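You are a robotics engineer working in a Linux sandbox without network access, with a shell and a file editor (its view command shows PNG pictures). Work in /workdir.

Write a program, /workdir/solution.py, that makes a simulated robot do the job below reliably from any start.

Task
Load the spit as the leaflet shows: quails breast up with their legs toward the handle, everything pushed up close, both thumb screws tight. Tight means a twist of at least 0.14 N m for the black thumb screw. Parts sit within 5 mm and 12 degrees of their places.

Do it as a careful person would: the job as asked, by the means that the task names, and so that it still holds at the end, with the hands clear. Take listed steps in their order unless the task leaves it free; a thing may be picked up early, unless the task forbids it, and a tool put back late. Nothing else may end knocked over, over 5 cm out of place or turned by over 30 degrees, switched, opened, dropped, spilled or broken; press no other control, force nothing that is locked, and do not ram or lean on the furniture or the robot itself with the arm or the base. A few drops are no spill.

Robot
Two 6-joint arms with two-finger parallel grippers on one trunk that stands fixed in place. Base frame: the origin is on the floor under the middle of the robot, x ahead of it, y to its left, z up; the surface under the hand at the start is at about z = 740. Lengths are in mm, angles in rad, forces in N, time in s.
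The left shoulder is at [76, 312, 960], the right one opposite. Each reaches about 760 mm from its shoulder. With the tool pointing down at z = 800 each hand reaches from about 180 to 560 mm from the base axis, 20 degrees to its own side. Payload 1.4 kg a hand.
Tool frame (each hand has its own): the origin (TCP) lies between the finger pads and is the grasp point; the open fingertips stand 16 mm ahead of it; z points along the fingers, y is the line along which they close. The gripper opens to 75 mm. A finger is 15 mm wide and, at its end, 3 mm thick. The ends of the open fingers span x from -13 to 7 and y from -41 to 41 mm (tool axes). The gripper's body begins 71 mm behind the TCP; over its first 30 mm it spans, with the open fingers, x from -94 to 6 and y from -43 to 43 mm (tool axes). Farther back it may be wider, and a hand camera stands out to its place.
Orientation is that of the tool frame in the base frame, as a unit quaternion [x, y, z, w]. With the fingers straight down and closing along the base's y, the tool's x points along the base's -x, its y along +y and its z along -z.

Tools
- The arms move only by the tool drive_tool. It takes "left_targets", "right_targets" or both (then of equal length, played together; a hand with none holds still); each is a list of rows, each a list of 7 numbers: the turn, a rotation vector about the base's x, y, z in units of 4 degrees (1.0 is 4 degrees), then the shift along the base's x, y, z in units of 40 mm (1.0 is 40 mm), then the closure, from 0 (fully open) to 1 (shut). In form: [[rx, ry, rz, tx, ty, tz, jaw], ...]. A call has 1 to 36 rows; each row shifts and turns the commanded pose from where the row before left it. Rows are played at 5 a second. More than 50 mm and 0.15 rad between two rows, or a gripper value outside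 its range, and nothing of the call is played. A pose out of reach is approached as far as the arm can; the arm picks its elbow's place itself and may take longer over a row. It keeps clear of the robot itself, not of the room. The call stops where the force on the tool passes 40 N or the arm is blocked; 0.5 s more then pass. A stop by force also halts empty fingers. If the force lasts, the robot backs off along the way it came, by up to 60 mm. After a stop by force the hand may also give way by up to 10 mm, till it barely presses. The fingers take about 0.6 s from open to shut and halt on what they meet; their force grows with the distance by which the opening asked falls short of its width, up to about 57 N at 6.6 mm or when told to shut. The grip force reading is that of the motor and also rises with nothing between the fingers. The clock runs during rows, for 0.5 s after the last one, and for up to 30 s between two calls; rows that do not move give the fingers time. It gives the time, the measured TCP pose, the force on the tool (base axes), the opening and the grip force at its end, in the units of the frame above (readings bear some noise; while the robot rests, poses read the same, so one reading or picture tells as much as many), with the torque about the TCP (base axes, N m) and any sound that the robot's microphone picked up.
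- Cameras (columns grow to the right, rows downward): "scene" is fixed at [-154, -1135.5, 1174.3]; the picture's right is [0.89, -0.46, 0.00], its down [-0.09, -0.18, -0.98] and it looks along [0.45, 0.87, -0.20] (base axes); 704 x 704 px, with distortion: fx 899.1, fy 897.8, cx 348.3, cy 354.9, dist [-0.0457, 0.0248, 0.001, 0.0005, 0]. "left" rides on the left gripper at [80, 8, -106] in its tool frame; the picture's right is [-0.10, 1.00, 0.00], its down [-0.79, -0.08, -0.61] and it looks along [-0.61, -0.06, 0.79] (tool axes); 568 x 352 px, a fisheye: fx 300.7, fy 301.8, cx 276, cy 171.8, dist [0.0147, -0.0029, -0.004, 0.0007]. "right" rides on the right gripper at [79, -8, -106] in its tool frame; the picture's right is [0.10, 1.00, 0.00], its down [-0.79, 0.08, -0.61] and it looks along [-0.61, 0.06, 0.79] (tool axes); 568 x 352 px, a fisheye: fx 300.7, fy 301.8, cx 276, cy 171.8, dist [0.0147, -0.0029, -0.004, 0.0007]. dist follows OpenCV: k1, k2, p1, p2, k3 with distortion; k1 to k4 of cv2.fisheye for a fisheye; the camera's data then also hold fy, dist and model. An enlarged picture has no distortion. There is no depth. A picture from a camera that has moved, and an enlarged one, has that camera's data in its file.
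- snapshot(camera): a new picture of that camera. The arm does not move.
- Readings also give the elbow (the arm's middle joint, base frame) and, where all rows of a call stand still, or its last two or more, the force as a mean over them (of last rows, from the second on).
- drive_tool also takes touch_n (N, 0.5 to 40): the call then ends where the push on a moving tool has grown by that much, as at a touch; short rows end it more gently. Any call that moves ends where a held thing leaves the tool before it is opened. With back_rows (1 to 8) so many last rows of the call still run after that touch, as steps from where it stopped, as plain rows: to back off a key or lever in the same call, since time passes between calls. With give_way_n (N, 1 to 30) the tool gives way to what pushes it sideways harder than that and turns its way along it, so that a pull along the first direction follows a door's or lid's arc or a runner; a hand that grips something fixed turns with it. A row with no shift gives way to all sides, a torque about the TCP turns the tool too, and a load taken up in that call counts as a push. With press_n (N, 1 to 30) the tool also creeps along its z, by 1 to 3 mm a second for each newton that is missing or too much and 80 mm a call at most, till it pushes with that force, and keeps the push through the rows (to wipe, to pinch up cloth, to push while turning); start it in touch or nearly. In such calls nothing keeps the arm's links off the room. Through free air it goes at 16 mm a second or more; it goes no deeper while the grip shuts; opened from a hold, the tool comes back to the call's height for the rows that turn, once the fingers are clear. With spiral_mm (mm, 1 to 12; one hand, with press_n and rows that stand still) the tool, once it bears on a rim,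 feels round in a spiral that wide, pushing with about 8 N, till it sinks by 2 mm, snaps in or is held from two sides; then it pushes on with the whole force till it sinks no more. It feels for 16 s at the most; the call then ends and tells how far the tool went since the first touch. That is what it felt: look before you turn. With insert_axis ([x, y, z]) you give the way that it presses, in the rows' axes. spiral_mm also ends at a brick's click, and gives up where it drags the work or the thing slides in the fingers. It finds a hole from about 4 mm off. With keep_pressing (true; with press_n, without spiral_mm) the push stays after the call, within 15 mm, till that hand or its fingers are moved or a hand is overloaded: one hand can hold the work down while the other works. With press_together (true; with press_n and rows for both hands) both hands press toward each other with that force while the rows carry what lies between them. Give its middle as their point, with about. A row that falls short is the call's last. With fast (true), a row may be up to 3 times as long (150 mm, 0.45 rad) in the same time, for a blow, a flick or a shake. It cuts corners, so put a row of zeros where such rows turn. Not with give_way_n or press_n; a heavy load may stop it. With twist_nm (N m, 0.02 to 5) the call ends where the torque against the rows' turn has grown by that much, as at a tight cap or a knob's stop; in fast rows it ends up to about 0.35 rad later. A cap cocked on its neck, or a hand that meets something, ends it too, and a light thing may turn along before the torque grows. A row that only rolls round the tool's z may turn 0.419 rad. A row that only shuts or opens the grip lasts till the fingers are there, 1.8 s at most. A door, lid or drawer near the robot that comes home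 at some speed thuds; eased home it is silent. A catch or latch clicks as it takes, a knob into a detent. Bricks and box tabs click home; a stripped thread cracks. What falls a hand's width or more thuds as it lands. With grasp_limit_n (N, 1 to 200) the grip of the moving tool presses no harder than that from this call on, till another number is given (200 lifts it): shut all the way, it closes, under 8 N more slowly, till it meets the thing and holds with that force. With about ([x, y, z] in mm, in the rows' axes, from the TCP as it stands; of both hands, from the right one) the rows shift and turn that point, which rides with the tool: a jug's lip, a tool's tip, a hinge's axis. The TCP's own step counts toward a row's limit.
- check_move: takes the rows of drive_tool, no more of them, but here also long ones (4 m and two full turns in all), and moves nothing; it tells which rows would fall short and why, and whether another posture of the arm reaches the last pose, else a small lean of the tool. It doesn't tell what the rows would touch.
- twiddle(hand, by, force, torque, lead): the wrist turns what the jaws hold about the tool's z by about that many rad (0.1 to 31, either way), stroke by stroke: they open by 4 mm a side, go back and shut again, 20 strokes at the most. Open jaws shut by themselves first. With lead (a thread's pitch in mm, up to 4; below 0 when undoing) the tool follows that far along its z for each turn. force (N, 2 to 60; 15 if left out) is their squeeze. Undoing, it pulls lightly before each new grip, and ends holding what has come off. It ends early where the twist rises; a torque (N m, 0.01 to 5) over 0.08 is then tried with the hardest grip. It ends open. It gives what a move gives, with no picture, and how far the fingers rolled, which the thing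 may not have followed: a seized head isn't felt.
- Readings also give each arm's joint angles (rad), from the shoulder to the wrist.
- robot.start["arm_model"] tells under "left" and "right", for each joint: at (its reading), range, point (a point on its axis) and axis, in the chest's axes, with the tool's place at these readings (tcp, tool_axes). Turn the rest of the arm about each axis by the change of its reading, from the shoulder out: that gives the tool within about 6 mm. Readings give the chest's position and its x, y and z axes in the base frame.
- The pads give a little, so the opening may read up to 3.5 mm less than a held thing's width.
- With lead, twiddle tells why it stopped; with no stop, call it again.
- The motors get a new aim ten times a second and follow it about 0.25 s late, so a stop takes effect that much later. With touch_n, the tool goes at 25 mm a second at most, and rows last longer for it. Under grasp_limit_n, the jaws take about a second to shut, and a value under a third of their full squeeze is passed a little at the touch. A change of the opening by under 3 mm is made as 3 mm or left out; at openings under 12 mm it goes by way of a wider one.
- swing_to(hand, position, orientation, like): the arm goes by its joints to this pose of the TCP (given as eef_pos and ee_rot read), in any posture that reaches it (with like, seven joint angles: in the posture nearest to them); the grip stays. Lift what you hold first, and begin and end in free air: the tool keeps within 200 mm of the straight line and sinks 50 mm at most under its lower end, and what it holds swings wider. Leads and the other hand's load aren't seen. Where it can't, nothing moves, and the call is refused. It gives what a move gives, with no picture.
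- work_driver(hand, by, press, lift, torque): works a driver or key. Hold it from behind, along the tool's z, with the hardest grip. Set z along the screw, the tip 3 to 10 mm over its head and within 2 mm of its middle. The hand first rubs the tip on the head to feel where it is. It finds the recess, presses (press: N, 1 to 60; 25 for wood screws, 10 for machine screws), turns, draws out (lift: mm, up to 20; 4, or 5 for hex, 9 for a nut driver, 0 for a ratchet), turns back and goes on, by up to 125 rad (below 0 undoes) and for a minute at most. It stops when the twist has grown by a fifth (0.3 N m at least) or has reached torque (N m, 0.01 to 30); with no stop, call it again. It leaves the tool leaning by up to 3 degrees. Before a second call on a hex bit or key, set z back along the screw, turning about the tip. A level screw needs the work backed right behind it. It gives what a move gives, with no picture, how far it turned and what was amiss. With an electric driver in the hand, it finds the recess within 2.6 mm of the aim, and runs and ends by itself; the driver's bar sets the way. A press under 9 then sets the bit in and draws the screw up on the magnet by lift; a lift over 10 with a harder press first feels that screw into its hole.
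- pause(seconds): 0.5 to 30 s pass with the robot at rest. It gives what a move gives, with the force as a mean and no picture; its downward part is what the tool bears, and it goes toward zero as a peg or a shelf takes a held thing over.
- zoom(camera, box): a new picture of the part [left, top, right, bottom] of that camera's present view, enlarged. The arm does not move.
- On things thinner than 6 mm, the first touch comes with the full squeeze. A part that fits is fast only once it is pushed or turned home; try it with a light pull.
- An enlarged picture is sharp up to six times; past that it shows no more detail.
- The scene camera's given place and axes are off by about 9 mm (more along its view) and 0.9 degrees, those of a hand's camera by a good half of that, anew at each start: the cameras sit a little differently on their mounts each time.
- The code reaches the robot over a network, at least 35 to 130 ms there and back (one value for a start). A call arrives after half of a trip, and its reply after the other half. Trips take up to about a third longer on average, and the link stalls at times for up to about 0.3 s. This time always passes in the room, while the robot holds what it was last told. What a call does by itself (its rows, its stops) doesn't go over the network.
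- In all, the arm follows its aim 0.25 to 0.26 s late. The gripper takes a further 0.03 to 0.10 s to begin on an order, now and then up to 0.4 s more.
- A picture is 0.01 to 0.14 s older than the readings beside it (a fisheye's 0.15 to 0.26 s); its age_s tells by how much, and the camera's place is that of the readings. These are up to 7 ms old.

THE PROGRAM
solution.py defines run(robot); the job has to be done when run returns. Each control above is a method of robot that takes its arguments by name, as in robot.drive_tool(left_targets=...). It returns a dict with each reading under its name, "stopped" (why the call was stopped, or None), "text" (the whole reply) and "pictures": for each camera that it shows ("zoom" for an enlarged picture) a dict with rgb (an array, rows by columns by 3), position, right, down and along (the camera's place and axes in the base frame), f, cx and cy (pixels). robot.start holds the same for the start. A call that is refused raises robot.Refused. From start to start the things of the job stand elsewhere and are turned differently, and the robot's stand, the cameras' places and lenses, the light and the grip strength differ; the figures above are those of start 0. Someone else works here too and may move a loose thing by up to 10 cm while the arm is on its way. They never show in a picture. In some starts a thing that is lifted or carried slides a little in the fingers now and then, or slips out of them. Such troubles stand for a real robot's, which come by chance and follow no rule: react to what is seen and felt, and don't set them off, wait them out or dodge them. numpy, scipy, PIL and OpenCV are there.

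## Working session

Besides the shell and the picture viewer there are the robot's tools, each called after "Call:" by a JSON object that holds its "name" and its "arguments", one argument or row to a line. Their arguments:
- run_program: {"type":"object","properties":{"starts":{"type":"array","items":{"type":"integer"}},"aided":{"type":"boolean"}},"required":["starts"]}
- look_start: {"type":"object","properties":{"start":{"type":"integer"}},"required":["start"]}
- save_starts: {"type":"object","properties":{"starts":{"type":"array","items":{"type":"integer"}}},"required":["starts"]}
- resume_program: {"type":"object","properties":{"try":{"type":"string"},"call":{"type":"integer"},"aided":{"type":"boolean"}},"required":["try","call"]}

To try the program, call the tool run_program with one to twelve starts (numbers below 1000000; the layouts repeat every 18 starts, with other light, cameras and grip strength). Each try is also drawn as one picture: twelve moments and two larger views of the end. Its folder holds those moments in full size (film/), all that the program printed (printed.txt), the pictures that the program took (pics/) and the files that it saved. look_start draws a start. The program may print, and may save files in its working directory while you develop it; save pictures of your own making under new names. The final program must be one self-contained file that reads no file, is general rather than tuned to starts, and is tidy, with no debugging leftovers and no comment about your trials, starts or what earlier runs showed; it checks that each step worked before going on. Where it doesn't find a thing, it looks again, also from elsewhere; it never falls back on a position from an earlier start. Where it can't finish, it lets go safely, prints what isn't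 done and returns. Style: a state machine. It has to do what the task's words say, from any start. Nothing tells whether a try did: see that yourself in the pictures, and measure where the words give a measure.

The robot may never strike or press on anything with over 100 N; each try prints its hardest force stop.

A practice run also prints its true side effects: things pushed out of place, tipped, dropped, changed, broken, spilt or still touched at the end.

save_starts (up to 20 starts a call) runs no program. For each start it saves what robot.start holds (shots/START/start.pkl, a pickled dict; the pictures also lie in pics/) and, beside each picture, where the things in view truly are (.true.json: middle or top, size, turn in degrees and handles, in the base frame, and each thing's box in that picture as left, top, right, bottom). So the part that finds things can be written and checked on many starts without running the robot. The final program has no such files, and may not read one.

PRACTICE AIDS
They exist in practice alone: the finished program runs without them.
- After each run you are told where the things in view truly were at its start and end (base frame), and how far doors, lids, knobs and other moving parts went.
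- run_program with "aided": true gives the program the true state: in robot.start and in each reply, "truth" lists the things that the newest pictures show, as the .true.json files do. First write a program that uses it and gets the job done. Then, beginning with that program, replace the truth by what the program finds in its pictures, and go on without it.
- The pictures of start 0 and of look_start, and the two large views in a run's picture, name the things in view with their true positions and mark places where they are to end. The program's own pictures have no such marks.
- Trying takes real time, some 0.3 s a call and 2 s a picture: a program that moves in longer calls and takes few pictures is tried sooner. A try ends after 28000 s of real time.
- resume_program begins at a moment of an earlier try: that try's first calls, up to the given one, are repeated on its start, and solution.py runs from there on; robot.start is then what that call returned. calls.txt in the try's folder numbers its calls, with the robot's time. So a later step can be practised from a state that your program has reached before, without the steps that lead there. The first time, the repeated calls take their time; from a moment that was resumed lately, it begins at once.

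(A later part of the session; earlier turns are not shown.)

```bash
cd /workdir && wc -l src/*.py exp_common.py exp9.py mock.py && cat src/a_base.py src/b_robot.py
```

```text
   170 src/a_base.py
   387 src/b_robot.py
   153 src/c_calib.py
   167 src/d_shapes.py
   138 src/e_fit.py
   179 src/f_world.py
   163 src/g_parts.py
   186 src/h_plans.py
   151 src/i_hands.py
   274 src/j_scan.py
   323 src/k_rod.py
   146 src/l_screws.py
   339 src/m_job.py
   119 exp_common.py
    27 exp9.py
    96 mock.py
  3018 total
"""Loads a quail spit with a two-armed robot, as the leaflet shows."""
import collections
import contextlib
import copy
import functools
import heapq
import itertools

import cv2
import numpy as np
from scipy.linalg import block_diag
from scipy.sparse.csgraph import dijkstra
from scipy.spatial.transform import Rotation

# ---------------------------------------------------------------------------
# Geometry helpers (mm, rad; poses are 4 x 4 matrices)
# ---------------------------------------------------------------------------
EX, EY, EZ = np.eye(3)
deg = np.radians


def turn(vector):
    return cv2.Rodrigues(np.asarray(vector, float))[0]


def turn_vector(matrix):
    return Rotation.from_matrix(matrix).as_rotvec()


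def pose(rotation=None, position=(0, 0, 0)):
    T = np.eye(4)
    if rotation is not None:
        T[:3, :3] = rotation
    T[:3, 3] = position
    return T


def inverse(T):
    return pose(T[:3, :3].T, -T[:3, :3].T @ T[:3, 3])


def apply(T, points):
    return np.asarray(points, float) @ T[:3, :3].T + T[:3, 3]


def shifted(T, shift):
    return pose(T[:3, :3], T[:3, 3] + shift)


def turned(T, vector, about):
    """T turned by a rotation vector about a point, both in the base frame."""
    R = turn(vector)
    return pose(R @ T[:3, :3], about + R @ (T[:3, 3] - about))


def difference(A, B):
    """Rotation vector and shift that lead from pose B to pose A."""
    return np.r_[turn_vector(A[:3, :3] @ B[:3, :3].T), A[:3, 3] - B[:3, 3]]


def between(A, B, share):
    d = difference(B, A) * share
    return pose(turn(d[:3]) @ A[:3, :3], A[:3, 3] + d[3:])


def unit(v):
    v = np.asarray(v, float)
    return v / np.maximum(np.linalg.norm(v, axis=-1, keepdims=True), 1e-12)


def norm(v):
    return np.linalg.norm(v, axis=-1)


def skew(v):
    return np.cross(np.eye(3), v[..., None, :])


def axes_from(y, z):
    """Rotation with the given z axis and its y axis as near as can be to y."""
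    z = unit(z)
    x = unit(np.cross(y, z))
    return np.c_[x, np.cross(z, x), z]


class Trouble(Exception):
    """A step did not work out."""


class Missing(Trouble):
    """A part is not where it was thought to be."""


class Stuck(Exception):
    """There is no point in trying on."""


# ---------------------------------------------------------------------------
# Arm kinematics (side: +1 left, -1 right)
# ---------------------------------------------------------------------------
JOINT_LOW = np.array([-2.583, -1.536, 0.035, -1.536, 0.035, -2.059])
JOINT_HIGH = np.array([3.019, 2.059, 3.054, 1.536, 3.107, 2.059])
UPPER_ARM, FOREARM, ELBOW_BEND, WRIST_LINK = 264.0, 252.24, 0.2402, 74.1
WRIST_TO_TCP = np.array([44.0, 0.0, 166.3])
BORNE = np.array([1.2, 1.0, 0.45, 0.95]) * (np.arange(4) >= np.array([[4], [0], [1], [2], [3], [4]]))  # kg on each joint


def shoulder(side):
    return np.array([60.0, 300.0 * side, 960.0])


def chain(q, side):
    """Tool pose, and a point on each joint's axis with that axis."""
    out = np.array([np.cos(q[0]), -side * np.sin(q[0]), 0.0])
    across = np.array([-out[1], out[0], 0.0])

    def link(angle):
        return out * np.sin(angle) + EZ * np.cos(angle)

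    pitch = q[1] + q[2] + q[3]
    p0 = shoulder(side)
    p1 = p0 + 20 * out
    p2 = p1 + UPPER_ARM * link(q[1])
    p3 = p2 + FOREARM * link(q[1] + q[2] - ELBOW_BEND)
    p4 = p3 + WRIST_LINK * link(pitch)
    swing = link(pitch - np.pi / 2)
    R = np.array([-swing, across, link(pitch)]).T
    R = turn(swing * side * (q[4] - np.pi / 2)) @ R @ turn(-side * q[5] * EZ)
    axes = np.array([-side * EZ, across, across, across, side * swing, -side * R[:, 2]])
    return pose(R, p4 + R @ WRIST_TO_TCP), np.array([p0, p1, p2, p3, p4, p4]), axes


def forward(q, side):
    return chain(q, side)[0]


def jacobian(q, side):
    """Rows: turn (rad) and shift (mm) of the tool for each joint."""
    T, points, axes = chain(q, side)
    return np.r_[axes.T, np.cross(axes, T[:3, 3] - points).T]


def solve_joints(T, side):
    """Joint angles for a tool pose, or None beyond the arm's length."""
    R = T[:3, :3]
    wrist = T[:3, 3] - R @ WRIST_TO_TCP - shoulder(side)
    heading = np.arctan2(wrist[1], wrist[0])
    out = np.array([np.cos(heading), np.sin(heading), 0.0])
    z = R[:, 2]
    pitch = np.arctan2(z @ out, z[2]) % (2 * np.pi)
    swing = EZ * np.sin(pitch) - out * np.cos(pitch)
    u = wrist @ out - 20 - WRIST_LINK * np.sin(pitch)
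    v = wrist[2] - WRIST_LINK * np.cos(pitch)
    c = (u * u + v * v - UPPER_ARM ** 2 - FOREARM ** 2) / (2 * UPPER_ARM * FOREARM)
    if abs(c) > 1:
        return None
    elbow = np.arccos(c)
    lean = np.arctan2(u, v) - np.arctan2(FOREARM * np.sin(elbow), UPPER_ARM + FOREARM * c)
    sideways = np.clip(z[1] * out[0] - z[0] * out[1], -1, 1)
    return np.array([-side * heading, lean, elbow + ELBOW_BEND, pitch - lean - elbow - ELBOW_BEND,
                     np.pi / 2 + side * np.arcsin(sideways),
                     -side * np.arctan2(swing @ R[:, 1], -swing @ R[:, 0])])


def gravity_load(q, side):
    """The torque (N m) that the arm's own weight puts on each joint."""
    T, points, axes = chain(q, side)
    centres = np.r_[(points[1:4] + points[2:5]) / 2, [points[4] + 65 * T[:3, 2]]]
    levers = (centres[:, :2] - points[:, None, :2]) * BORNE[..., None]
    return (axes[:, 1::-1] * [1, -1] * levers.sum(1)).sum(1) * 9.8e-3

# ---------------------------------------------------------------------------
# Cameras
# ---------------------------------------------------------------------------
class View:
    """A picture with the calibrated pose of its camera."""

    def __init__(self, picture, T):
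        self.rgb = picture["rgb"]
        self.T = T
        self.focal = np.array([picture["f"], picture.get("fy", picture["f"])], float)
        self.centre = np.array([picture["cx"], picture["cy"]], float)
        self.dist = picture["dist"] if picture.get("model") == "fisheye" else None
        self.size = np.array(self.rgb.shape[1::-1])
        self.blind = np.zeros(self.rgb.shape[:2], bool)
        self.screens = []

    @property
    def eye(self):
        return self.T[:3, 3]

    def scale(self, point):
        """Pixels to a millimetre at a point."""
        return self.focal[0] / norm(point - self.eye)

    def slopes(self, blur):
        """Change of log brightness over one blur width: along columns and rows, for each colour."""
        return self._slopes(2 ** (round(2 * np.log2(blur)) / 2))

    @functools.lru_cache(maxsize=10)
    def _slopes(self, blur):
        smooth = cv2.GaussianBlur(np.log(self.rgb.astype(np.float32) + 25), (0, 0), blur)
        return np.concatenate([cv2.Sobel(smooth, -1, *way, ksize=1, scale=blur / 2) for way in ((1, 0), (0, 1))], 2)

    def _fisheye(self, angle):
        return 1 + sum(k * angle ** (2 * i + 2) for i, k in enumerate(self.dist))

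    def project(self, points):
        local = (np.asarray(points, float) - self.eye) @ self.T[:3, :3]
        if self.dist is None:
            scale = 1 / np.maximum(local[..., 2], 1e-3)
        else:
            radius = np.maximum(norm(local[..., :2]), 1e-9)
            angle = np.minimum(np.arctan2(radius, local[..., 2]), 1.5)
            scale = angle * self._fisheye(angle) / radius
        return local[..., :2] * scale[..., None] * self.focal + self.centre

    def local_rays(self, pixels):
        xy = (np.asarray(pixels, float) - self.centre) / self.focal
        if self.dist is None:
            return unit(np.concatenate([xy, np.ones_like(xy[..., :1])], -1))
        radius = angle = np.maximum(norm(xy), 1e-9)
        for _ in range(5):
            angle = radius / self._fisheye(angle)
        return np.concatenate([xy * (np.sin(angle) / radius)[..., None], np.cos(angle)[..., None]], -1)

    def cover(self, things, above=0.0, border=1.2):
        """Marks the part of the picture that things take up as blind, but for pieces that are not above a height."""
        mask = self.blind.astype(np.uint8)
        for thing in things:
            for corners in thing.shape.pieces:
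                corners = apply(thing.T, corners)
                if ((corners - self.eye) @ self.T[:3, 2]).min() > 10 and corners[:, 2].max() > above:
                    hull = cv2.convexHull(np.clip(self.project(corners), -9000, 9000).astype(np.int32))
                    cv2.fillConvexPoly(mask, hull, 1)
                    cv2.polylines(mask, [hull], True, 1, 1 + int(2 * border * self.scale(thing.place)))
        self.blind = mask > 0

    def shows(self, pixels, border=2):
        """Which pixels lie in the picture and are not hidden by the hand."""
        inside = ((pixels >= border) & (pixels < self.size - 1 - border)).all(-1)
        index = np.where(inside[..., None], np.rint(pixels), 0).astype(int)
        return inside & ~self.blind[index[..., 1], index[..., 0]]


def camera_pose(picture):
    axes = np.array([picture["right"], picture["down"], picture["along"]], float).T
    return pose(Rotation.from_matrix(axes).as_matrix(), picture["position"])


# ---------------------------------------------------------------------------
# Arms: soft joints with friction and backlash, driven through Cartesian rows
# ---------------------------------------------------------------------------
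FRICTION = np.array([[7.2, 8.2, 8.6, 20.2, 16.3, 15.3], [0, 2.4, 1.9, 3.6, 7.5, 0]]) * 1e-3  # rad, and rad for each N m
SAG = np.array([[0, -1.1, -5.5, 0, 0, 0], [0, -0.5, 0.5, 0, -4.2, 0]]) * 1e-3
BACKLASH = deg([0.19, 0.07, 0.0, 0.04, 0.09, 0.08])
STIFFNESS = np.array([75.0, 75.0, 75.0, 10.0, 10.0, 10.0])
GIVE = deg([0.0, 0.07, 0.045, 0.5, 0.55, 0.0])
WORKING_POSTURE = np.array([0.0, 0.3, 1.8, 1.04, np.pi / 2, 0.0])
FULL_OPENING = 75.0


class Arm:
    """One arm. Its poses and joint angles are the true ones, after calibration."""

    def __init__(self, robot, name, side):
        self.robot, self.name, self.side, self.partner = robot, name, side, None
        self.motors = np.delete(robot.start["arm_model"][name]["at"], 2)
        self.command = forward(self.motors, side)
        self.aim = self.motors.copy()
        self.wide_picture = robot.start["pictures"][name]
        self.nominal_mount = inverse(self.command) @ camera_pose(self.wide_picture)
        self.set_calibration(np.zeros(19))
        self.play = np.zeros(6)
        self.own_lag, self.recent_lag = np.zeros((2, 6)), np.zeros(6)
        self.way, self.taut, self.strain = np.zeros(6), np.zeros(6), np.zeros(6)
        self.opening = self.width = FULL_OPENING
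        self.stopped, self.in_step, self.rested = None, False, False
        self.held, self.grasp, self.held_width, self.taken_at = None, None, 0.0, None

    def set_calibration(self, values):
        """Six joint offsets, the camera's mount, the shoulder's turn, the tool's shift and the amount of backlash."""
        self.calibration, self.offsets, self.slack = values, values[:6], 1 + values[18]
        self.mount = self.nominal_mount @ pose(turn(values[6:9]), values[9:12])
        self.base = turned(np.eye(4), values[12:15], shoulder(self.side))
        exact, offset = (forward(WORKING_POSTURE + share * self.offsets, self.side)[:3, 3] for share in (0, 1))
        self.shift = exact - offset + values[15:18]

    def shift_at(self, q):
        """The tool's shift makes up for the joint offsets in the working posture; it fades as the arm stretches."""
        bend = (q[2] - ELBOW_BEND) / 2
        x, y, z = self.shift
        lengthwise = np.sin(q[1] + bend) * (x * np.cos(q[0]) - y * self.side * np.sin(q[0])) + z * np.cos(q[1] + bend)
        return self.shift * min(1, 36 * np.sin(bend) / max(abs(lengthwise), 1e-6))

    def joints_for(self, motors, play):
        q = motors + self.offsets + play * self.slack
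        return q + GIVE * gravity_load(q, self.side)

    def motors_for(self, q):
        return q - self.offsets - GIVE * gravity_load(q - GIVE * gravity_load(q, self.side), self.side)

    def tool_at(self, q):
        return self.base @ shifted(forward(q, self.side), self.shift_at(q))

    @property
    def q(self):
        return self.joints_for(self.motors, self.play)

    @property
    def tool(self):
        return self.tool_at(self.q)

    @property
    def held_pose(self):
        return self.tool @ inverse(self.grasp)

    def reach(self, T, margin=0.07):
        """Joint angles for a tool pose, or None if a joint would be near its end."""
        T, shift = inverse(self.base) @ T, 0.3 * self.shift
        for _ in range(6):
            q = solve_joints(shifted(T, -shift), self.side)
            if q is None:
                return None
            used, shift = shift, self.shift_at(q)
            if norm(shift - used) < 0.1:
                break
        if q[2] < ELBOW_BEND + 0.22 + 2 * margin:
            return None
        motors = q - self.offsets
        return q if min((motors - JOINT_LOW).min(), (JOINT_HIGH - motors).min()) > margin else None

    # -- readings
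    def read(self, reply):
        motors = np.delete(reply[self.name + "_joint angles"], 2)
        self.play = np.clip(self.play - (motors - self.motors), -BACKLASH, BACKLASH)
        self.motors = motors
        self.width, self.stopped, self.rested = reply[self.name + "_width"], reply["stopped"], False

    def rest(self):
        """The joints creep on for a moment after a move, and pictures lag."""
        if not self.rested:
            self.read(self.robot.pause(seconds=0.5))
            self.rested = True

    def lose_aim(self, reason):
        """After a stop the robot aims at where the arm stands; that is known only roughly until the next swing."""
        self.stopped, self.in_step = reason, False
        self.aim, self.taut, self.strain = self.motors.copy(), np.zeros(6), np.zeros(6)
        self.command = forward(self.aim, self.side)

    def regain_aim(self):
        """Gives the robot an absolute aim, so that its rows count from a known pose again."""
        self.aim, self.taut = np.clip(self.motors, JOINT_LOW + 0.03, JOINT_HIGH - 0.03), np.zeros(6)
        self.command = forward(self.aim, self.side)
        try:
            self.read(self.robot.swing_to(hand=self.name, position=self.command[:3, 3].tolist(),
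                                          orientation=Rotation.from_matrix(self.command[:3, :3]).as_quat().tolist(),
                                          like=np.insert(self.aim, 2, 0).tolist()))
            self.in_step = True
        except self.robot.Refused:
            pass

    def snapshot(self):
        self.rest()
        return self._view(self.robot.snapshot(camera=self.name)["pictures"][self.name])

    def zoom(self, point, size):
        """Enlarged picture of about so many mm round a point."""
        self.rest()
        wide = View(self.wide_picture, self.tool @ self.mount)
        half = np.clip(wide.focal[0] * size / 2 / norm(point - wide.eye), 40, wide.size[1] / 2 - 1)
        middle = np.clip(wide.project(point), half, wide.size - half - 0.01)
        box = [float(v) for v in np.r_[middle - half, middle + half]]
        return self._view(self.robot.zoom(camera=self.name, box=box)["pictures"]["zoom"])

    def _view(self, picture):
        view = View(picture, self.tool @ self.mount)
        view.cover(hand_at(self.tool, self.width))
        return view

    # -- rows
    def lag_at(self, q, way):
        """How far each joint stays behind its aim when it comes to q, going its way (+1 or -1)."""
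        load = gravity_load(q, self.side)
        own = np.where(way > 0, *self.own_lag) * np.abs(way)
        return SAG[0] + SAG[1] * load + way * (FRICTION[0] + FRICTION[1] * np.abs(load)) + own

    def aims_along(self, path, load=None):
        """Motor aims that make the joints follow a path in spite of their friction and backlash.

        load is the torque (N m) and force (N) that the tool is to exert by the end of the path."""
        aims = []
        previous = start = self.q
        lead = self.aim - self.strain - self.motors - self.play * self.slack
        first_strain, self.strain = self.strain, np.zeros(6)
        if load is not None:
            self.strain = jacobian(path[-1], self.side).T @ (load * [1, 1, 1, 1e-3, 1e-3, 1e-3]) / STIFFNESS
        for i, q in enumerate(path):
            moves = np.abs(q - previous) > 0.0011
            self.way = np.where(moves, np.sign(q - previous), self.way)
            self.taut = np.where((self.way == self.taut) & (np.abs(q - start) < 0.15), self.taut, 0)
            lag = self.lag_at(q, self.way) + self.recent_lag * np.exp(-norm(q - start)) - 0.002 * self.way * (self.taut == 0)
            lead = np.where(moves, lag + self.way * BACKLASH * self.slack, lead)
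            previous = np.where(moves, q, previous)
            strain = first_strain + (self.strain - first_strain) * (i + 1) / len(path)
            aims.append(self.motors_for(previous) + lead + strain)
        return aims

    def rows_to(self, aims, openings):
        """Rows of drive_tool that lead through the motor aims."""
        rows = []
        for aim, opening in zip(aims, openings):
            aim = np.clip(aim, JOINT_LOW + 0.01, JOINT_HIGH - 0.01)
            aim[2] = max(aim[2], ELBOW_BEND + 0.12)
            size = difference(forward(aim, self.side), self.command)
            count = int(max(norm(size[:3]) / 0.135, norm(size[3:]) / 45)) + 1
            for share in np.arange(1, count + 1) / count:
                T = forward(self.aim + (aim - self.aim) * share, self.side)
                step = difference(T, self.command)
                closure = float(np.clip(1 - opening / FULL_OPENING, 0, 1))
                rows.append([*map(float, step[:3] / deg(4)), *map(float, step[3:] / 40), closure])
                self.command = T
            self.aim, self.opening = aim, opening
        return rows

    def learn_lag(self, before):
        """Notes how far each joint stays behind its aim after a move in free air."""
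        step = self.motors - before
        self.recent_lag *= np.exp(-norm(step))
        surprise = np.clip(self.aim - self.motors - self.lag_at(self.q, self.way) - self.recent_lag, -0.02, 0.02)
        moved = step * self.way > 0.001
        stuck = ~moved & (surprise * self.way > -0.002) & (self.way != 0)
        self.own_lag += 0.08 * surprise * moved * [self.way > 0, self.way < 0]
        self.recent_lag += 0.6 * surprise * moved + (surprise + 0.0005 * self.way) * stuck
        self.own_lag, self.recent_lag = np.clip(self.own_lag, -0.012, 0.012), np.clip(self.recent_lag, -0.022, 0.022)
        self.taut = np.where(moved | stuck, self.way, self.taut)

    # -- paths
    def joint_path(self, goal, start=None):
        start = self.q if start is None else start
        marks = [forward(start + (goal - start) * s, self.side) for s in np.linspace(0, 1, 5)]
        steps = np.array([difference(b, a) for a, b in zip(marks, marks[1:])])
        rows = max(norm(steps[:, :3]).sum() / 0.12, norm(steps[:, 3:]).sum() / 39, np.abs(goal - start).max() / 0.15)
        return [start + (goal - start) * s for s in eased(rows)]

    def straight_path(self, goal, step=12.0, start=None):
        start = self.tool if start is None else start
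        d = difference(goal, start)
        rows = max(norm(d[3:]) / step, norm(d[:3]) * 200 / step)
        path = [self.reach(between(start, goal, s), 0.02) for s in eased(rows)]
        if any(q is None for q in path):
            raise Trouble("a straight move leaves the reach of the %s arm" % self.name)
        return path

    # -- moves
    def follow(self, path, load=None, opening=None, **options):
        opening = self.opening if opening is None else opening
        before = self.motors
        aims = self.aims_along(path, load)
        drive({self: self.rows_to(aims + aims[-1:], itertools.repeat(opening))}, **options)
        if load is None and not self.stopped:
            self.learn_lag(before)
        if self.held and self.stopped:
            self.read(self.robot.pause(seconds=1.0) | {"stopped": self.stopped})
        if self.held and self.width < 0.6 * self.held_width:
            thing, self.held = self.held, None
            thing.put(self.held_pose)
            raise Missing("the %s has slipped out of the %s hand" % (thing.name, self.name))

    def settle(self, goal, tolerance=1.0, tries=6, loose=()):
        """Works the tool onto a pose, moving as few joints as will do, since each one sticks and slips.

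        Along the directions in loose the place matters little. Returns the miss that is left."""
        weights = np.diag([90.0, 90.0, 90.0, 1.0, 1.0, 1.0])
        for direction in loose:
            weights[3:, 3:] -= 0.75 * np.outer(direction, direction)
        for attempt in range(tries + 1):
            miss = weights @ difference(goal, self.tool)
            if norm(miss) < tolerance or attempt == tries:
                return norm(miss)
            effects = weights @ jacobian(self.q, self.side)
            options = []
            for chosen in itertools.product((0, 1), repeat=6):
                step = np.linalg.lstsq(effects * chosen, miss, rcond=1e-6)[0]
                scatter = np.where(np.sign(step) == self.taut, 0.0018, 0.003) + np.maximum(0.004 - np.abs(step), 0)
                options.append((norm(miss - effects @ step) ** 2 + ((effects * chosen * scatter) ** 2).sum(), step))
            self.follow([self.q + min(options[1:], key=lambda option: option[0])[1]])

    def glide(self, goal, step=12.0, **options):
        self.follow(self.straight_path(goal, step), **options)

    def slide(self, start, direction, distance, limit, step=10.0, free=0.0):
        """Moves the tool along a line from the pose start, pushing with at most limit N. Returns how far it got.

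        Up to the distance free nothing is expected in the way."""
        force, stuck = 0.0, False
        done = (self.tool[:3, 3] - start[:3, 3]) @ direction
        while done < distance - 1.2:
            ahead = min(done + (3 if stuck else np.clip(free - done, step, 70 if self.held else 40)), distance)
            unloaded = ahead <= free and force < 1 and not self.held
            self.follow(self.straight_path(shifted(start, ahead * direction), np.clip((ahead - done) / 3, 5, 20)),
                        load=None if unloaded else np.r_[0, 0, 0, force * direction])
            before, done = done, (self.tool[:3, 3] - start[:3, 3]) @ direction
            stuck = done - before < 0.3 * (ahead - before)
            if not self.in_step:
                self.regain_aim()
                break
            if stuck and force >= limit:
                break
            force = np.clip(force + (0.5 * limit if stuck else 0.15 * (ahead - done)), 0, limit)
        if force > 1:
            self.follow([self.q], load=np.zeros(6))
        return done

    def relax(self):
        """Takes the strain out of the joints, so that the hand stays put when it lets go."""
        self.strain, self.taut = np.zeros(6), np.zeros(6)
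        drive({self: self.rows_to([self.motors + self.lag_at(self.q, np.zeros(6))], [self.opening])})

    def glide_toward(self, goal, step=8.0, **options):
        """Moves the tool as far toward a pose as the arm can reach."""
        for share in np.linspace(1, 0.1, 10):
            if self.reach(between(self.tool, goal, share), 0.03) is not None:
                return self.glide(between(self.tool, goal, share), step, **options)

    def withdraw(self, shift):
        self.glide_toward(shifted(self.tool, shift))

    def set_fingers(self, opening, **options):
        drive({self: self.rows_to([self.aim], [opening])}, **options)


def eased(rows):
    """Shares of a way, one for each row, that start and end gently."""
    count = int(np.ceil(rows)) + (2 if rows > 2 else 0)
    speed = np.minimum(1, np.minimum(np.arange(1, count + 1), np.arange(count, 0, -1) - 0.4) / 2.2)
    return np.cumsum(speed) / speed.sum() if count > 1 else np.ones(1)


def drive(rows_of, **options):
    """Plays rows for one arm or both. A stop of one resets the aim of both."""
    count = max(map(len, rows_of.values()))
    padded = {arm: rows + [[0.0] * 6 + rows[-1][6:]] * (count - len(rows)) for arm, rows in rows_of.items()}
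    robot = next(iter(rows_of)).robot
    for first in range(0, count, 36):
        reply = robot.drive_tool(**{arm.name + "_targets": rows[first:first + 36] for arm, rows in padded.items()},
                                 **options)
        for arm in rows_of:
            arm.read(reply)
        if reply["stopped"] or any("out of reach" in key for key in reply):
            for either in (arm, arm.partner):
                either.read(reply)
                either.lose_aim(reply["stopped"] or "out of reach")
            break
    return reply
```

```bash
cd /workdir && cat src/f_world.py src/g_parts.py
```

```text
# ---------------------------------------------------------------------------
# The room as far as it is known, and moves that keep clear of it
# ---------------------------------------------------------------------------
class Thing:
    def __init__(self, name, shape, T):
        self.name, self.shape = name, shape
        self.put(T)

    def put(self, T):
        self.T = T
        corners = apply(T, self.shape.corners)
        self.low, self.high = corners.min(0), corners.max(0)

    @property
    def place(self):
        return self.T[:3, 3]

    def hides(self, points, eye, grow=-0.3):
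        into = inverse(self.T)
        return self.shape.hides(apply(into, points), apply(into, eye), grow)

    def gap(self, other, enough):
        if (self.low > other.high + enough).any() or (other.low > self.high + enough).any():
            return enough
        T = inverse(self.T) @ other.T
        return min(self.shape.clearance(apply(T, other.shape.hull), enough),
                   other.shape.clearance(apply(inverse(T), self.shape.hull), enough))


def hand_at(T, opening):
    return [Thing("finger", FINGERS[side], T @ pose(None, EY * side * opening / 2)) for side in (1, -1)] + [
        Thing("palm", PALM, T)]


PARKED = np.array([-0.95, -0.1, 1.85, 1.3, 1.57, -0.5])
READY = np.array([-0.1, -0.05, 1.75, 1.2, 1.57, 0.0])
ROOMY, TABLE = 14.0, 740.0


class World:
    def __init__(self):
        self.things = [Thing("robot", ROBOT_BASE, np.eye(4))]
        self.bad_poses = []

    def failure(self, tool, text):
        """Notes a pose of the tool that has led to a trouble, and returns that trouble."""
        self.bad_poses.append(tool)
        return Trouble(text)

    def failures_near(self, tool):
        return sum(norm(tool[:3, 3] - T[:3, 3]) < 14 and (tool * T)[:3, :3].sum() > 2.9 for T in self.bad_poses)

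    def named(self, *names):
        return [thing for thing in self.things if thing.name in names]

    def gap(self, pieces, skip=(), enough=ROOMY):
        """The least distance from the pieces to the things that are not skipped."""
        least = enough
        for thing in self.things:
            if thing not in skip:
                for piece in pieces:
                    least = min(least, piece.gap(thing, max(least, 0.0)))
        return least

    def arm_gap(self, arm, q, enough=ROOMY):
        """The room round a hand and its load; height above the table counts for less, as things may be moved on it."""
        T = arm.tool_at(q)
        pieces = hand_at(T, arm.width)
        if arm.held:
            pieces.append(Thing(arm.held.name, arm.held.shape, T @ inverse(arm.grasp)))
        return self.gap(pieces, (arm.held,), min(enough, 0.35 * (min(piece.low[2] for piece in pieces) - TABLE)))

    def escape(self, arm, q, climb):
        """Postures, a small step apart, that lead from q out to where there is room, and up by as much as climb."""
        start, first = arm.tool_at(q), self.arm_gap(arm, q)
        out = unit(unit((shoulder(arm.side) - start[:3, 3]) * [1, 1, 0]) + EZ - 2 * start[:3, 2])
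        sizes, enough = np.repeat([0.08, 9.0], 3), ROOMY + 0.3 * climb
        moves = np.r_[np.diag(sizes), -np.diag(sizes), [np.r_[0, 0, 0, 9 * way] for way in (out, -start[:3, 2])]]
        queue, seen, best = [(0.0, 0, np.zeros(6), [q], first)], set(), (first, [q])
        for _ in range(120 + climb):
            if not queue or best[0] >= enough:
                break
            _, _, offset, way, worth = heapq.heappop(queue)
            best = max(best, (worth, way), key=lambda entry: entry[0])
            for move in offset + moves if worth < enough else ():
                cell = tuple(np.rint(1.5 * move / sizes))
                q = None if cell in seen else arm.reach(pose(turn(move[:3]) @ start[:3, :3], start[:3, 3] + move[3:]), 0.03)
                seen.add(cell)
                room = -np.inf if q is None else self.arm_gap(arm, q)
                if room > min(first, 3.0) - 1.5:
                    worth = room + 0.3 * np.clip(move[5], 0, climb)
                    heapq.heappush(queue, (0.1 * len(way) - worth - 0.07 * move[3:] @ out, len(seen), move, way + [q], worth))
        return best[1]

    def stopovers(self, arm, ends):
        """Postures by way of which an arm may go between two ends, each after its penalty."""
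        chance = np.random.default_rng(0)
        yield 0, READY
        for q in ends:
            T = arm.tool_at(q)
            inward = unit((shoulder(arm.side) - T[:3, 3]) * [1, 1, 0])
            for shift in (-50 * T[:3, 2], 50 * EZ + 15 * inward, 120 * EZ + 50 * inward, 30 * EZ + 90 * inward, 70 * inward):
                yield 0, arm.reach(shifted(T, shift))
            for _ in range(16):
                shift = chance.normal(40 * (EZ + inward), 50)
                yield 250, arm.reach(pose(turn(chance.normal(0, 0.25, 3)) @ T[:3, :3], T[:3, 3] + shift))

    def route(self, arm, goal, climb=0):
        """Joint postures, one for each row, that lead to the goal with room to spare."""
        out, back = self.escape(arm, arm.q, climb), self.escape(arm, goal, climb)
        stops = [(0, out[-1]), (0, back[-1])] + [stop for stop in self.stopovers(arm, (out[-1], back[-1])) if stop[1] is not None]
        penalties, stops = (np.array(column) for column in zip(*stops))
        lengths = norm((stops[:, None] - stops) * [500, 500, 400, 250, 200, 110])

        @functools.cache
        def room(a, b):
            least = ROOMY
            for share in sorted(np.linspace(0, 1, int(lengths[a, b] / 20) + 2), key=lambda share: share * 5.1 % 1):
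                least = self.arm_gap(arm, stops[a] + (stops[b] - stops[a]) * share, least) if least > 0.5 * most - 1 else least
            return least

        most = min(self.arm_gap(arm, q) for q in stops[:2])
        for needed in (most - 2, 0.5 * most - 1):
            costs = lengths + 60 + penalties
            while (towards := dijkstra(costs.T, indices=1, return_predecessors=True)[1])[0] >= 0:
                way = [0]
                while way[-1] != 1:
                    way.append(towards[way[-1]])
                blocked = next((leg for leg in zip(way, way[1:]) if room(*sorted(leg)) <= needed), None)
                if not blocked:
                    middle = [q for a, b in zip(way, way[1:]) for q in arm.joint_path(stops[b], start=stops[a])]
                    return out[1:] + middle + back[-2::-1]
                costs[blocked] = costs[blocked[::-1]] = np.inf
        if climb:
            raise Trouble("no clear way for the %s arm" % arm.name)
        return self.route(arm, goal, 100)

    def travel(self, arm, goal):
        for _ in range(3):
            if not arm.in_step:
                arm.regain_aim()
            arm.follow(self.route(arm, goal))
            if arm.in_step and np.abs(arm.q - goal).max() < 0.04:
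                return
            arm.in_step = False
        raise Trouble("the %s arm does not get to where it is sent" % arm.name)

    def hidden(self, point, eye, target):
        near = point + 22 * unit(eye - point)
        return any(thing.hides(near[None], eye, 3)[0] for thing in self.things if thing not in target)

    def screen(self, views, point, radius, target=()):
        """Tells the views which things may hide part of what lies round a point."""
        for view in views:
            line = np.linspace(point, view.eye, 12)
            view.screens = [thing for thing in self.things if thing not in target and
                            ((line > thing.low - radius) & (line < thing.high + radius)).all(1).any()]
        return views

    def viewpoint(self, arm, point, target=(), unlike=(), distance=190.0, wish=None):
        """A posture in which the hand's camera sees a point: about along wish, or else not along the lines in unlike."""
        options = []
        for roll, tilt, toward in itertools.product(np.arange(-2.4, 2.5, 0.4), (0.0, 0.3, 0.6, 0.9), np.arange(8) * np.pi / 4):
            R = turn(tilt * np.array([np.cos(toward), np.sin(toward), 0])) @ turn(roll * EZ) @ np.diag([-1.0, 1, -1])
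            line = R @ arm.mount[:3, :3] @ unit([0, -0.27, 1])
            if wish is None:
                cost = 6 * max([line @ other - 0.7 for other in unlike] + [0]) + 4 * max(line[2] + 0.75, 0)
            else:
                cost = 3 * norm(line - wish)
            for far in (1.0, 1.35, 1.8) if cost < 2.5 and (tilt or not toward) else ():
                eye = point - line * distance * far
                q = arm.reach(pose(R, eye - R @ arm.mount[:3, 3]), 0.1)
                if q is not None:
                    options.append((cost + 0.25 * norm(q - arm.q) + 1.2 * far, q, eye))
        for _, q, eye in sorted(options, key=lambda option: option[0]):
            if self.arm_gap(arm, q, 20) >= 20 and not self.hidden(point, eye, target):
                return q
        raise Trouble("the %s hand finds no place to look from" % arm.name)


# ---------------------------------------------------------------------------
# The parts and the ways to hold them
# ---------------------------------------------------------------------------
Grip = collections.namedtuple("Grip", "T width cost spare give", defaults=(18.0, 0.0))
Grip.__doc__ = """T: the tool's pose in the part's frame; spare: how much wider than the part the fingers open;
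give: how much narrower the part gets as the fingers turn it square to them."""
Hold = collections.namedtuple("Hold", "middle axis round width cost")
Hold.__doc__ = """A place to grip: the fingers close along the axis, or across it where the place is round."""
Kind = collections.namedtuple("Kind", "shape rests half squeeze sure alike holds mounts")
Kind.__doc__ = """rests: its poses on a table, the usual one first; half: half its length on the rod; sure: the share
of its edges that tells it is there; alike: turns that leave it the same; mounts: grips for putting it on the spit."""
UNTURNED, HALF_TURN = np.eye(4), pose(turn(np.pi * EZ))
QUARTER_ROLLS = [pose(turn(k * np.pi / 2 * EX)) for k in range(4)]
SCREW_REACH, BOSS_TOP, APPROACH = 34.0, 21.0, 30.0


def grip(closing, approach, depth, width, cost=0.0, through=(0, 0, 0)):
    """The fingertips end depth mm past the point through."""
    R = axes_from(closing, approach)
    return Grip(pose(R, through + (depth - 16) * R[:, 2]), width, cost)


def corner_grips(width, tines=True):
    """The fingers close along the rod, above it and on the robot's side of it, clear of the rod and the tines."""
    found = []
    for tilt in (0.3, 0.42, 0.54, 0.66, 0.76, 0.9, 1.05):
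        approach = np.array([0, np.sin(tilt), -np.cos(tilt)])
        depth = max(5.2 * (np.sin(tilt) + np.cos(tilt)) + 0.5, tines * (10.5 * np.sin(tilt) + 2.3))
        found.append(grip(-EX, approach, -depth, width, abs(tilt - 0.5), 2 * np.cross(-EX, approach)))
    return found


def side_grips(width, depth, rolls, through, spare=18.0):
    """The fingers close across the rod; way -1 has the camera on the stand's side."""
    return [grip(turn(roll * EX) @ EY * -way, turn(roll * EX) @ turn(lean * EY) @ -EZ, depth, width,
                 min(roll, 0.8) + abs(lean) + 0.1 * way, through)._replace(spare=spare)
            for way in (1, -1) for roll in rolls for lean in (0.0, 0.3, -0.3, 0.6)]


def fingertips(name):
    """Shut fingers that push on the back of a part with their tips."""
    options = []
    for option in corner_grips(0, name != "bearing"):
        T = backed(shifted(option.T, (kind_of(name).half + 3.2) * EX), -9 if name == "handle" else 0)
        options.append(option._replace(T=turned(T, -0.22 * T[:3, 0], apply(T, (0, 0, 16))), spare=0))
    return options


def knob_grip(tilt):
    """In the screw's frame: the fingers hold the knob and lean by tilt from the screw's axis."""
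    return grip(-EY, np.cos(tilt) * EX - np.sin(tilt) * EZ, 5, 24.5, 0.5 * tilt)


def standing(knob, azimuth):
    """Pose of an upright screw whose knob grips point toward the azimuth."""
    back = -np.array([np.cos(azimuth), np.sin(azimuth), 0.0])
    return pose(np.c_[-EZ, np.cross(back, -EZ), back], knob)


def fork_holds(length, tine_places):
    """Across a fork's block, along it at its middle or at a corner, and on a tine."""
    return ([Hold((0, 0, 0), EY, False, 28, 0), Hold((0, 0, 0), EX, False, length, 0.2)] +
            [Hold((0, y, z), EX, False, length, 0.6) for y in (-9, 9) for z in (-7.5, 7.5)] +
            [Hold((x, y, 0), EX, True, 3, 2.5) for x in tine_places for y in (-10.5, 10.5)])


def resting(height, vector=(0, 0, 0)):
    return pose(turn(vector), height * EZ)


@functools.cache
def kind_of(name):
    middle, flips, square_turn = (0, 0, 0), (UNTURNED, HALF_TURN), np.pi / 2
    if name == "bearing":
        return Kind(BEARING, [resting(15), resting(15, np.pi / 4 * EX), resting(12, square_turn * EY)], 12, 30, 0.45,
                    [a @ b for a in QUARTER_ROLLS for b in flips],
                    [Hold(middle, EX, False, 24, 0), Hold(middle, EX, True, 30, 0.3)], corner_grips(24, False))
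    if name == "end fork":
        return Kind(END_FORK, [resting(11), resting(14, square_turn * EX), resting(14, -square_turn * EX),
                               resting(11, -square_turn * EY), resting(21, np.pi * EX),
                               pose(turn(0.42 * EY) @ turn(np.pi * EX), 22 * EZ)],
                    11, 40, 0.45, [UNTURNED],
                    fork_holds(22, (26, 36)) + [Hold((0, 0, 17), EZ, True, 14, 1.0), Hold((21, 0, 0), EY, False, 24, 1.2)],
                    corner_grips(22))
    if name == "double fork":
        return Kind(DOUBLE_FORK, [resting(11), resting(14, square_turn * EX)], 7, 40, 0.45,
                    [a @ b for a in QUARTER_ROLLS[::2] for b in flips],
                    fork_holds(14, (-32, -22, 22, 32)) + [Hold((x, 0, 0), EY, False, 24, 1.2) for x in (-19, 19)] +
                    [Hold(middle, EZ, False, 22, 0.1)],
                    corner_grips(14))
    if name == "handle":
        return Kind(HANDLE, [resting(13.3), resting(13.3, np.pi / 4 * EX)], 50, 50, 0.35, QUARTER_ROLLS,
                    [Hold((x, 0, 0), EX, True, 27, abs(x) / 35) for x in (0, -20, 20, -38, 38)],
                    side_grips(27, 7, (0.0, np.pi / 4, square_turn), (8, 0, 0)))
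    if name == "quail":
        return Kind(QUAIL, [resting(21.5), resting(27, square_turn * EX), resting(27, -square_turn * EX),
                            resting(31, np.pi * EX)], 47, 16, 0.38, [UNTURNED],
                    [Hold((-6, 0, 1), EY, False, 54, 0), Hold((-6, 0, 5), EX, True, 54, 1.0)],
                    side_grips(56, 13, (0.0, 0.2, 0.35), (-4, 0, 4)) + side_grips(56, 7, (0.42,), (-4, 0, 5), 14) +
                    side_grips(56, 13, (0.55, 0.7, 0.85), (4, 0, 4)))
    return Kind(SCREW, [resting(12.3), resting(13.8, 0.35 * EY), resting(34, square_turn * EY),
                        resting(7, -square_turn * EY)], 0, 40, 0.45, [pose(turn(k * np.pi / 6 * EX)) for k in range(12)],
                [Hold(middle, EX, True, 24.5, 0), Hold(middle, EX, False, 14, 0.8), Hold((18, 0, 0), EX, True, 11, 0.8)],
                [knob_grip(tilt) for tilt in (0.3, 0.55, 0.8, 0.95, 1.1)])


def next_rests(thing):
    """How a part is to be laid: in its usual way or, if it lies upside down, first on its side."""
    rests = kind_of(thing.name).rests
    if thing.name in ("quail", "end fork") and thing.T[2, 2] < -0.5:
        return rests[1:3]
    return rests[:2 if thing.name in ("handle", "bearing") else 1]


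def is_toppled(thing):
    return all(thing.T[2, :3] @ (rest @ alike)[2, :3] < 0.9
               for rest in next_rests(thing) for alike in kind_of(thing.name).alike)


def view_size(thing):
    return 45 + (thing.shape.high - thing.shape.low).max()


def lying(name, toppled=False):
    """How far a part on the table may stray from a guess of its pose."""
    roll = {"screw": 0.01, "bearing": 0.2, "handle": 0.2}.get(name, 0.2 if toppled else 0.03)
    return roll, 0.1 if toppled or name == "screw" else 0.03, 0.1, 5, 5, 5


def locate(name, guesses, shifts, views, spread):
    """The pose of a part near one of the guesses, and the share of its edges that were found."""
    best_of, spans = (5, (5, 5, 4, 4, 3, 3, 2.5, 2.5, 2, 2, 1.5, 1.2)) if name == "quail" else (3, (3, 2.5, 1.8, 1.2, 0.8))
    return search(kind_of(name).shape, guesses, shifts, views, spread, best_of, spans=spans,
                  view_slack=0.9 if len(views) > 1 else 0.05)


def fit_at_spot(name, spot, views, toppled):
    """Share of edges found and pose of the best fit of a part near a spot; if toppled, it may lie any way up."""
    kind, fits = kind_of(name), []
    for rests, spread in ((kind.rests[:1], lying(name)), (kind.rests[1:] * toppled, lying(name, True))):
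        if rests and not any(found > kind.sure + 0.2 for _, found in fits):
            guesses = [pose(turn(yaw * EZ), spot) @ rest for rest in rests for yaw in np.arange(24) * np.pi / 12]
            fits.append(locate(name, guesses, grid([18 if name in ("screw", "bearing") else 30] * 2 + [10]), views, spread))
            fits.append(locate(name, swung(fits[-1][0], EZ, np.arange(-3, 4) * 0.05), grid([8, 8, 4]), views, spread))
    return max(fits, key=lambda result: result[1])[::-1]


def settled(name, T):
    """The pose in which a part comes to rest on the table when it is let go at T."""
    kind = kind_of(name)
    rest = max((rest @ alike for rest in kind.rests for alike in kind.alike), key=lambda rest: rest[2, :3] @ T[2, :3])
    R = T[:3, :3] @ rest[:3, :3].T
    return pose(turn(np.arctan2(R[1, 0] - R[0, 1], R[0, 0] + R[1, 1]) * EZ), np.r_[T[:2, 3], TABLE]) @ rest


def swung(T, axis, angles, about=None):
    return [turned(T, angle * axis, T[:3, 3] if about is None else about) for angle in angles]


def backed(T, distance):
    return shifted(T, -distance * T[:3, 2])
```

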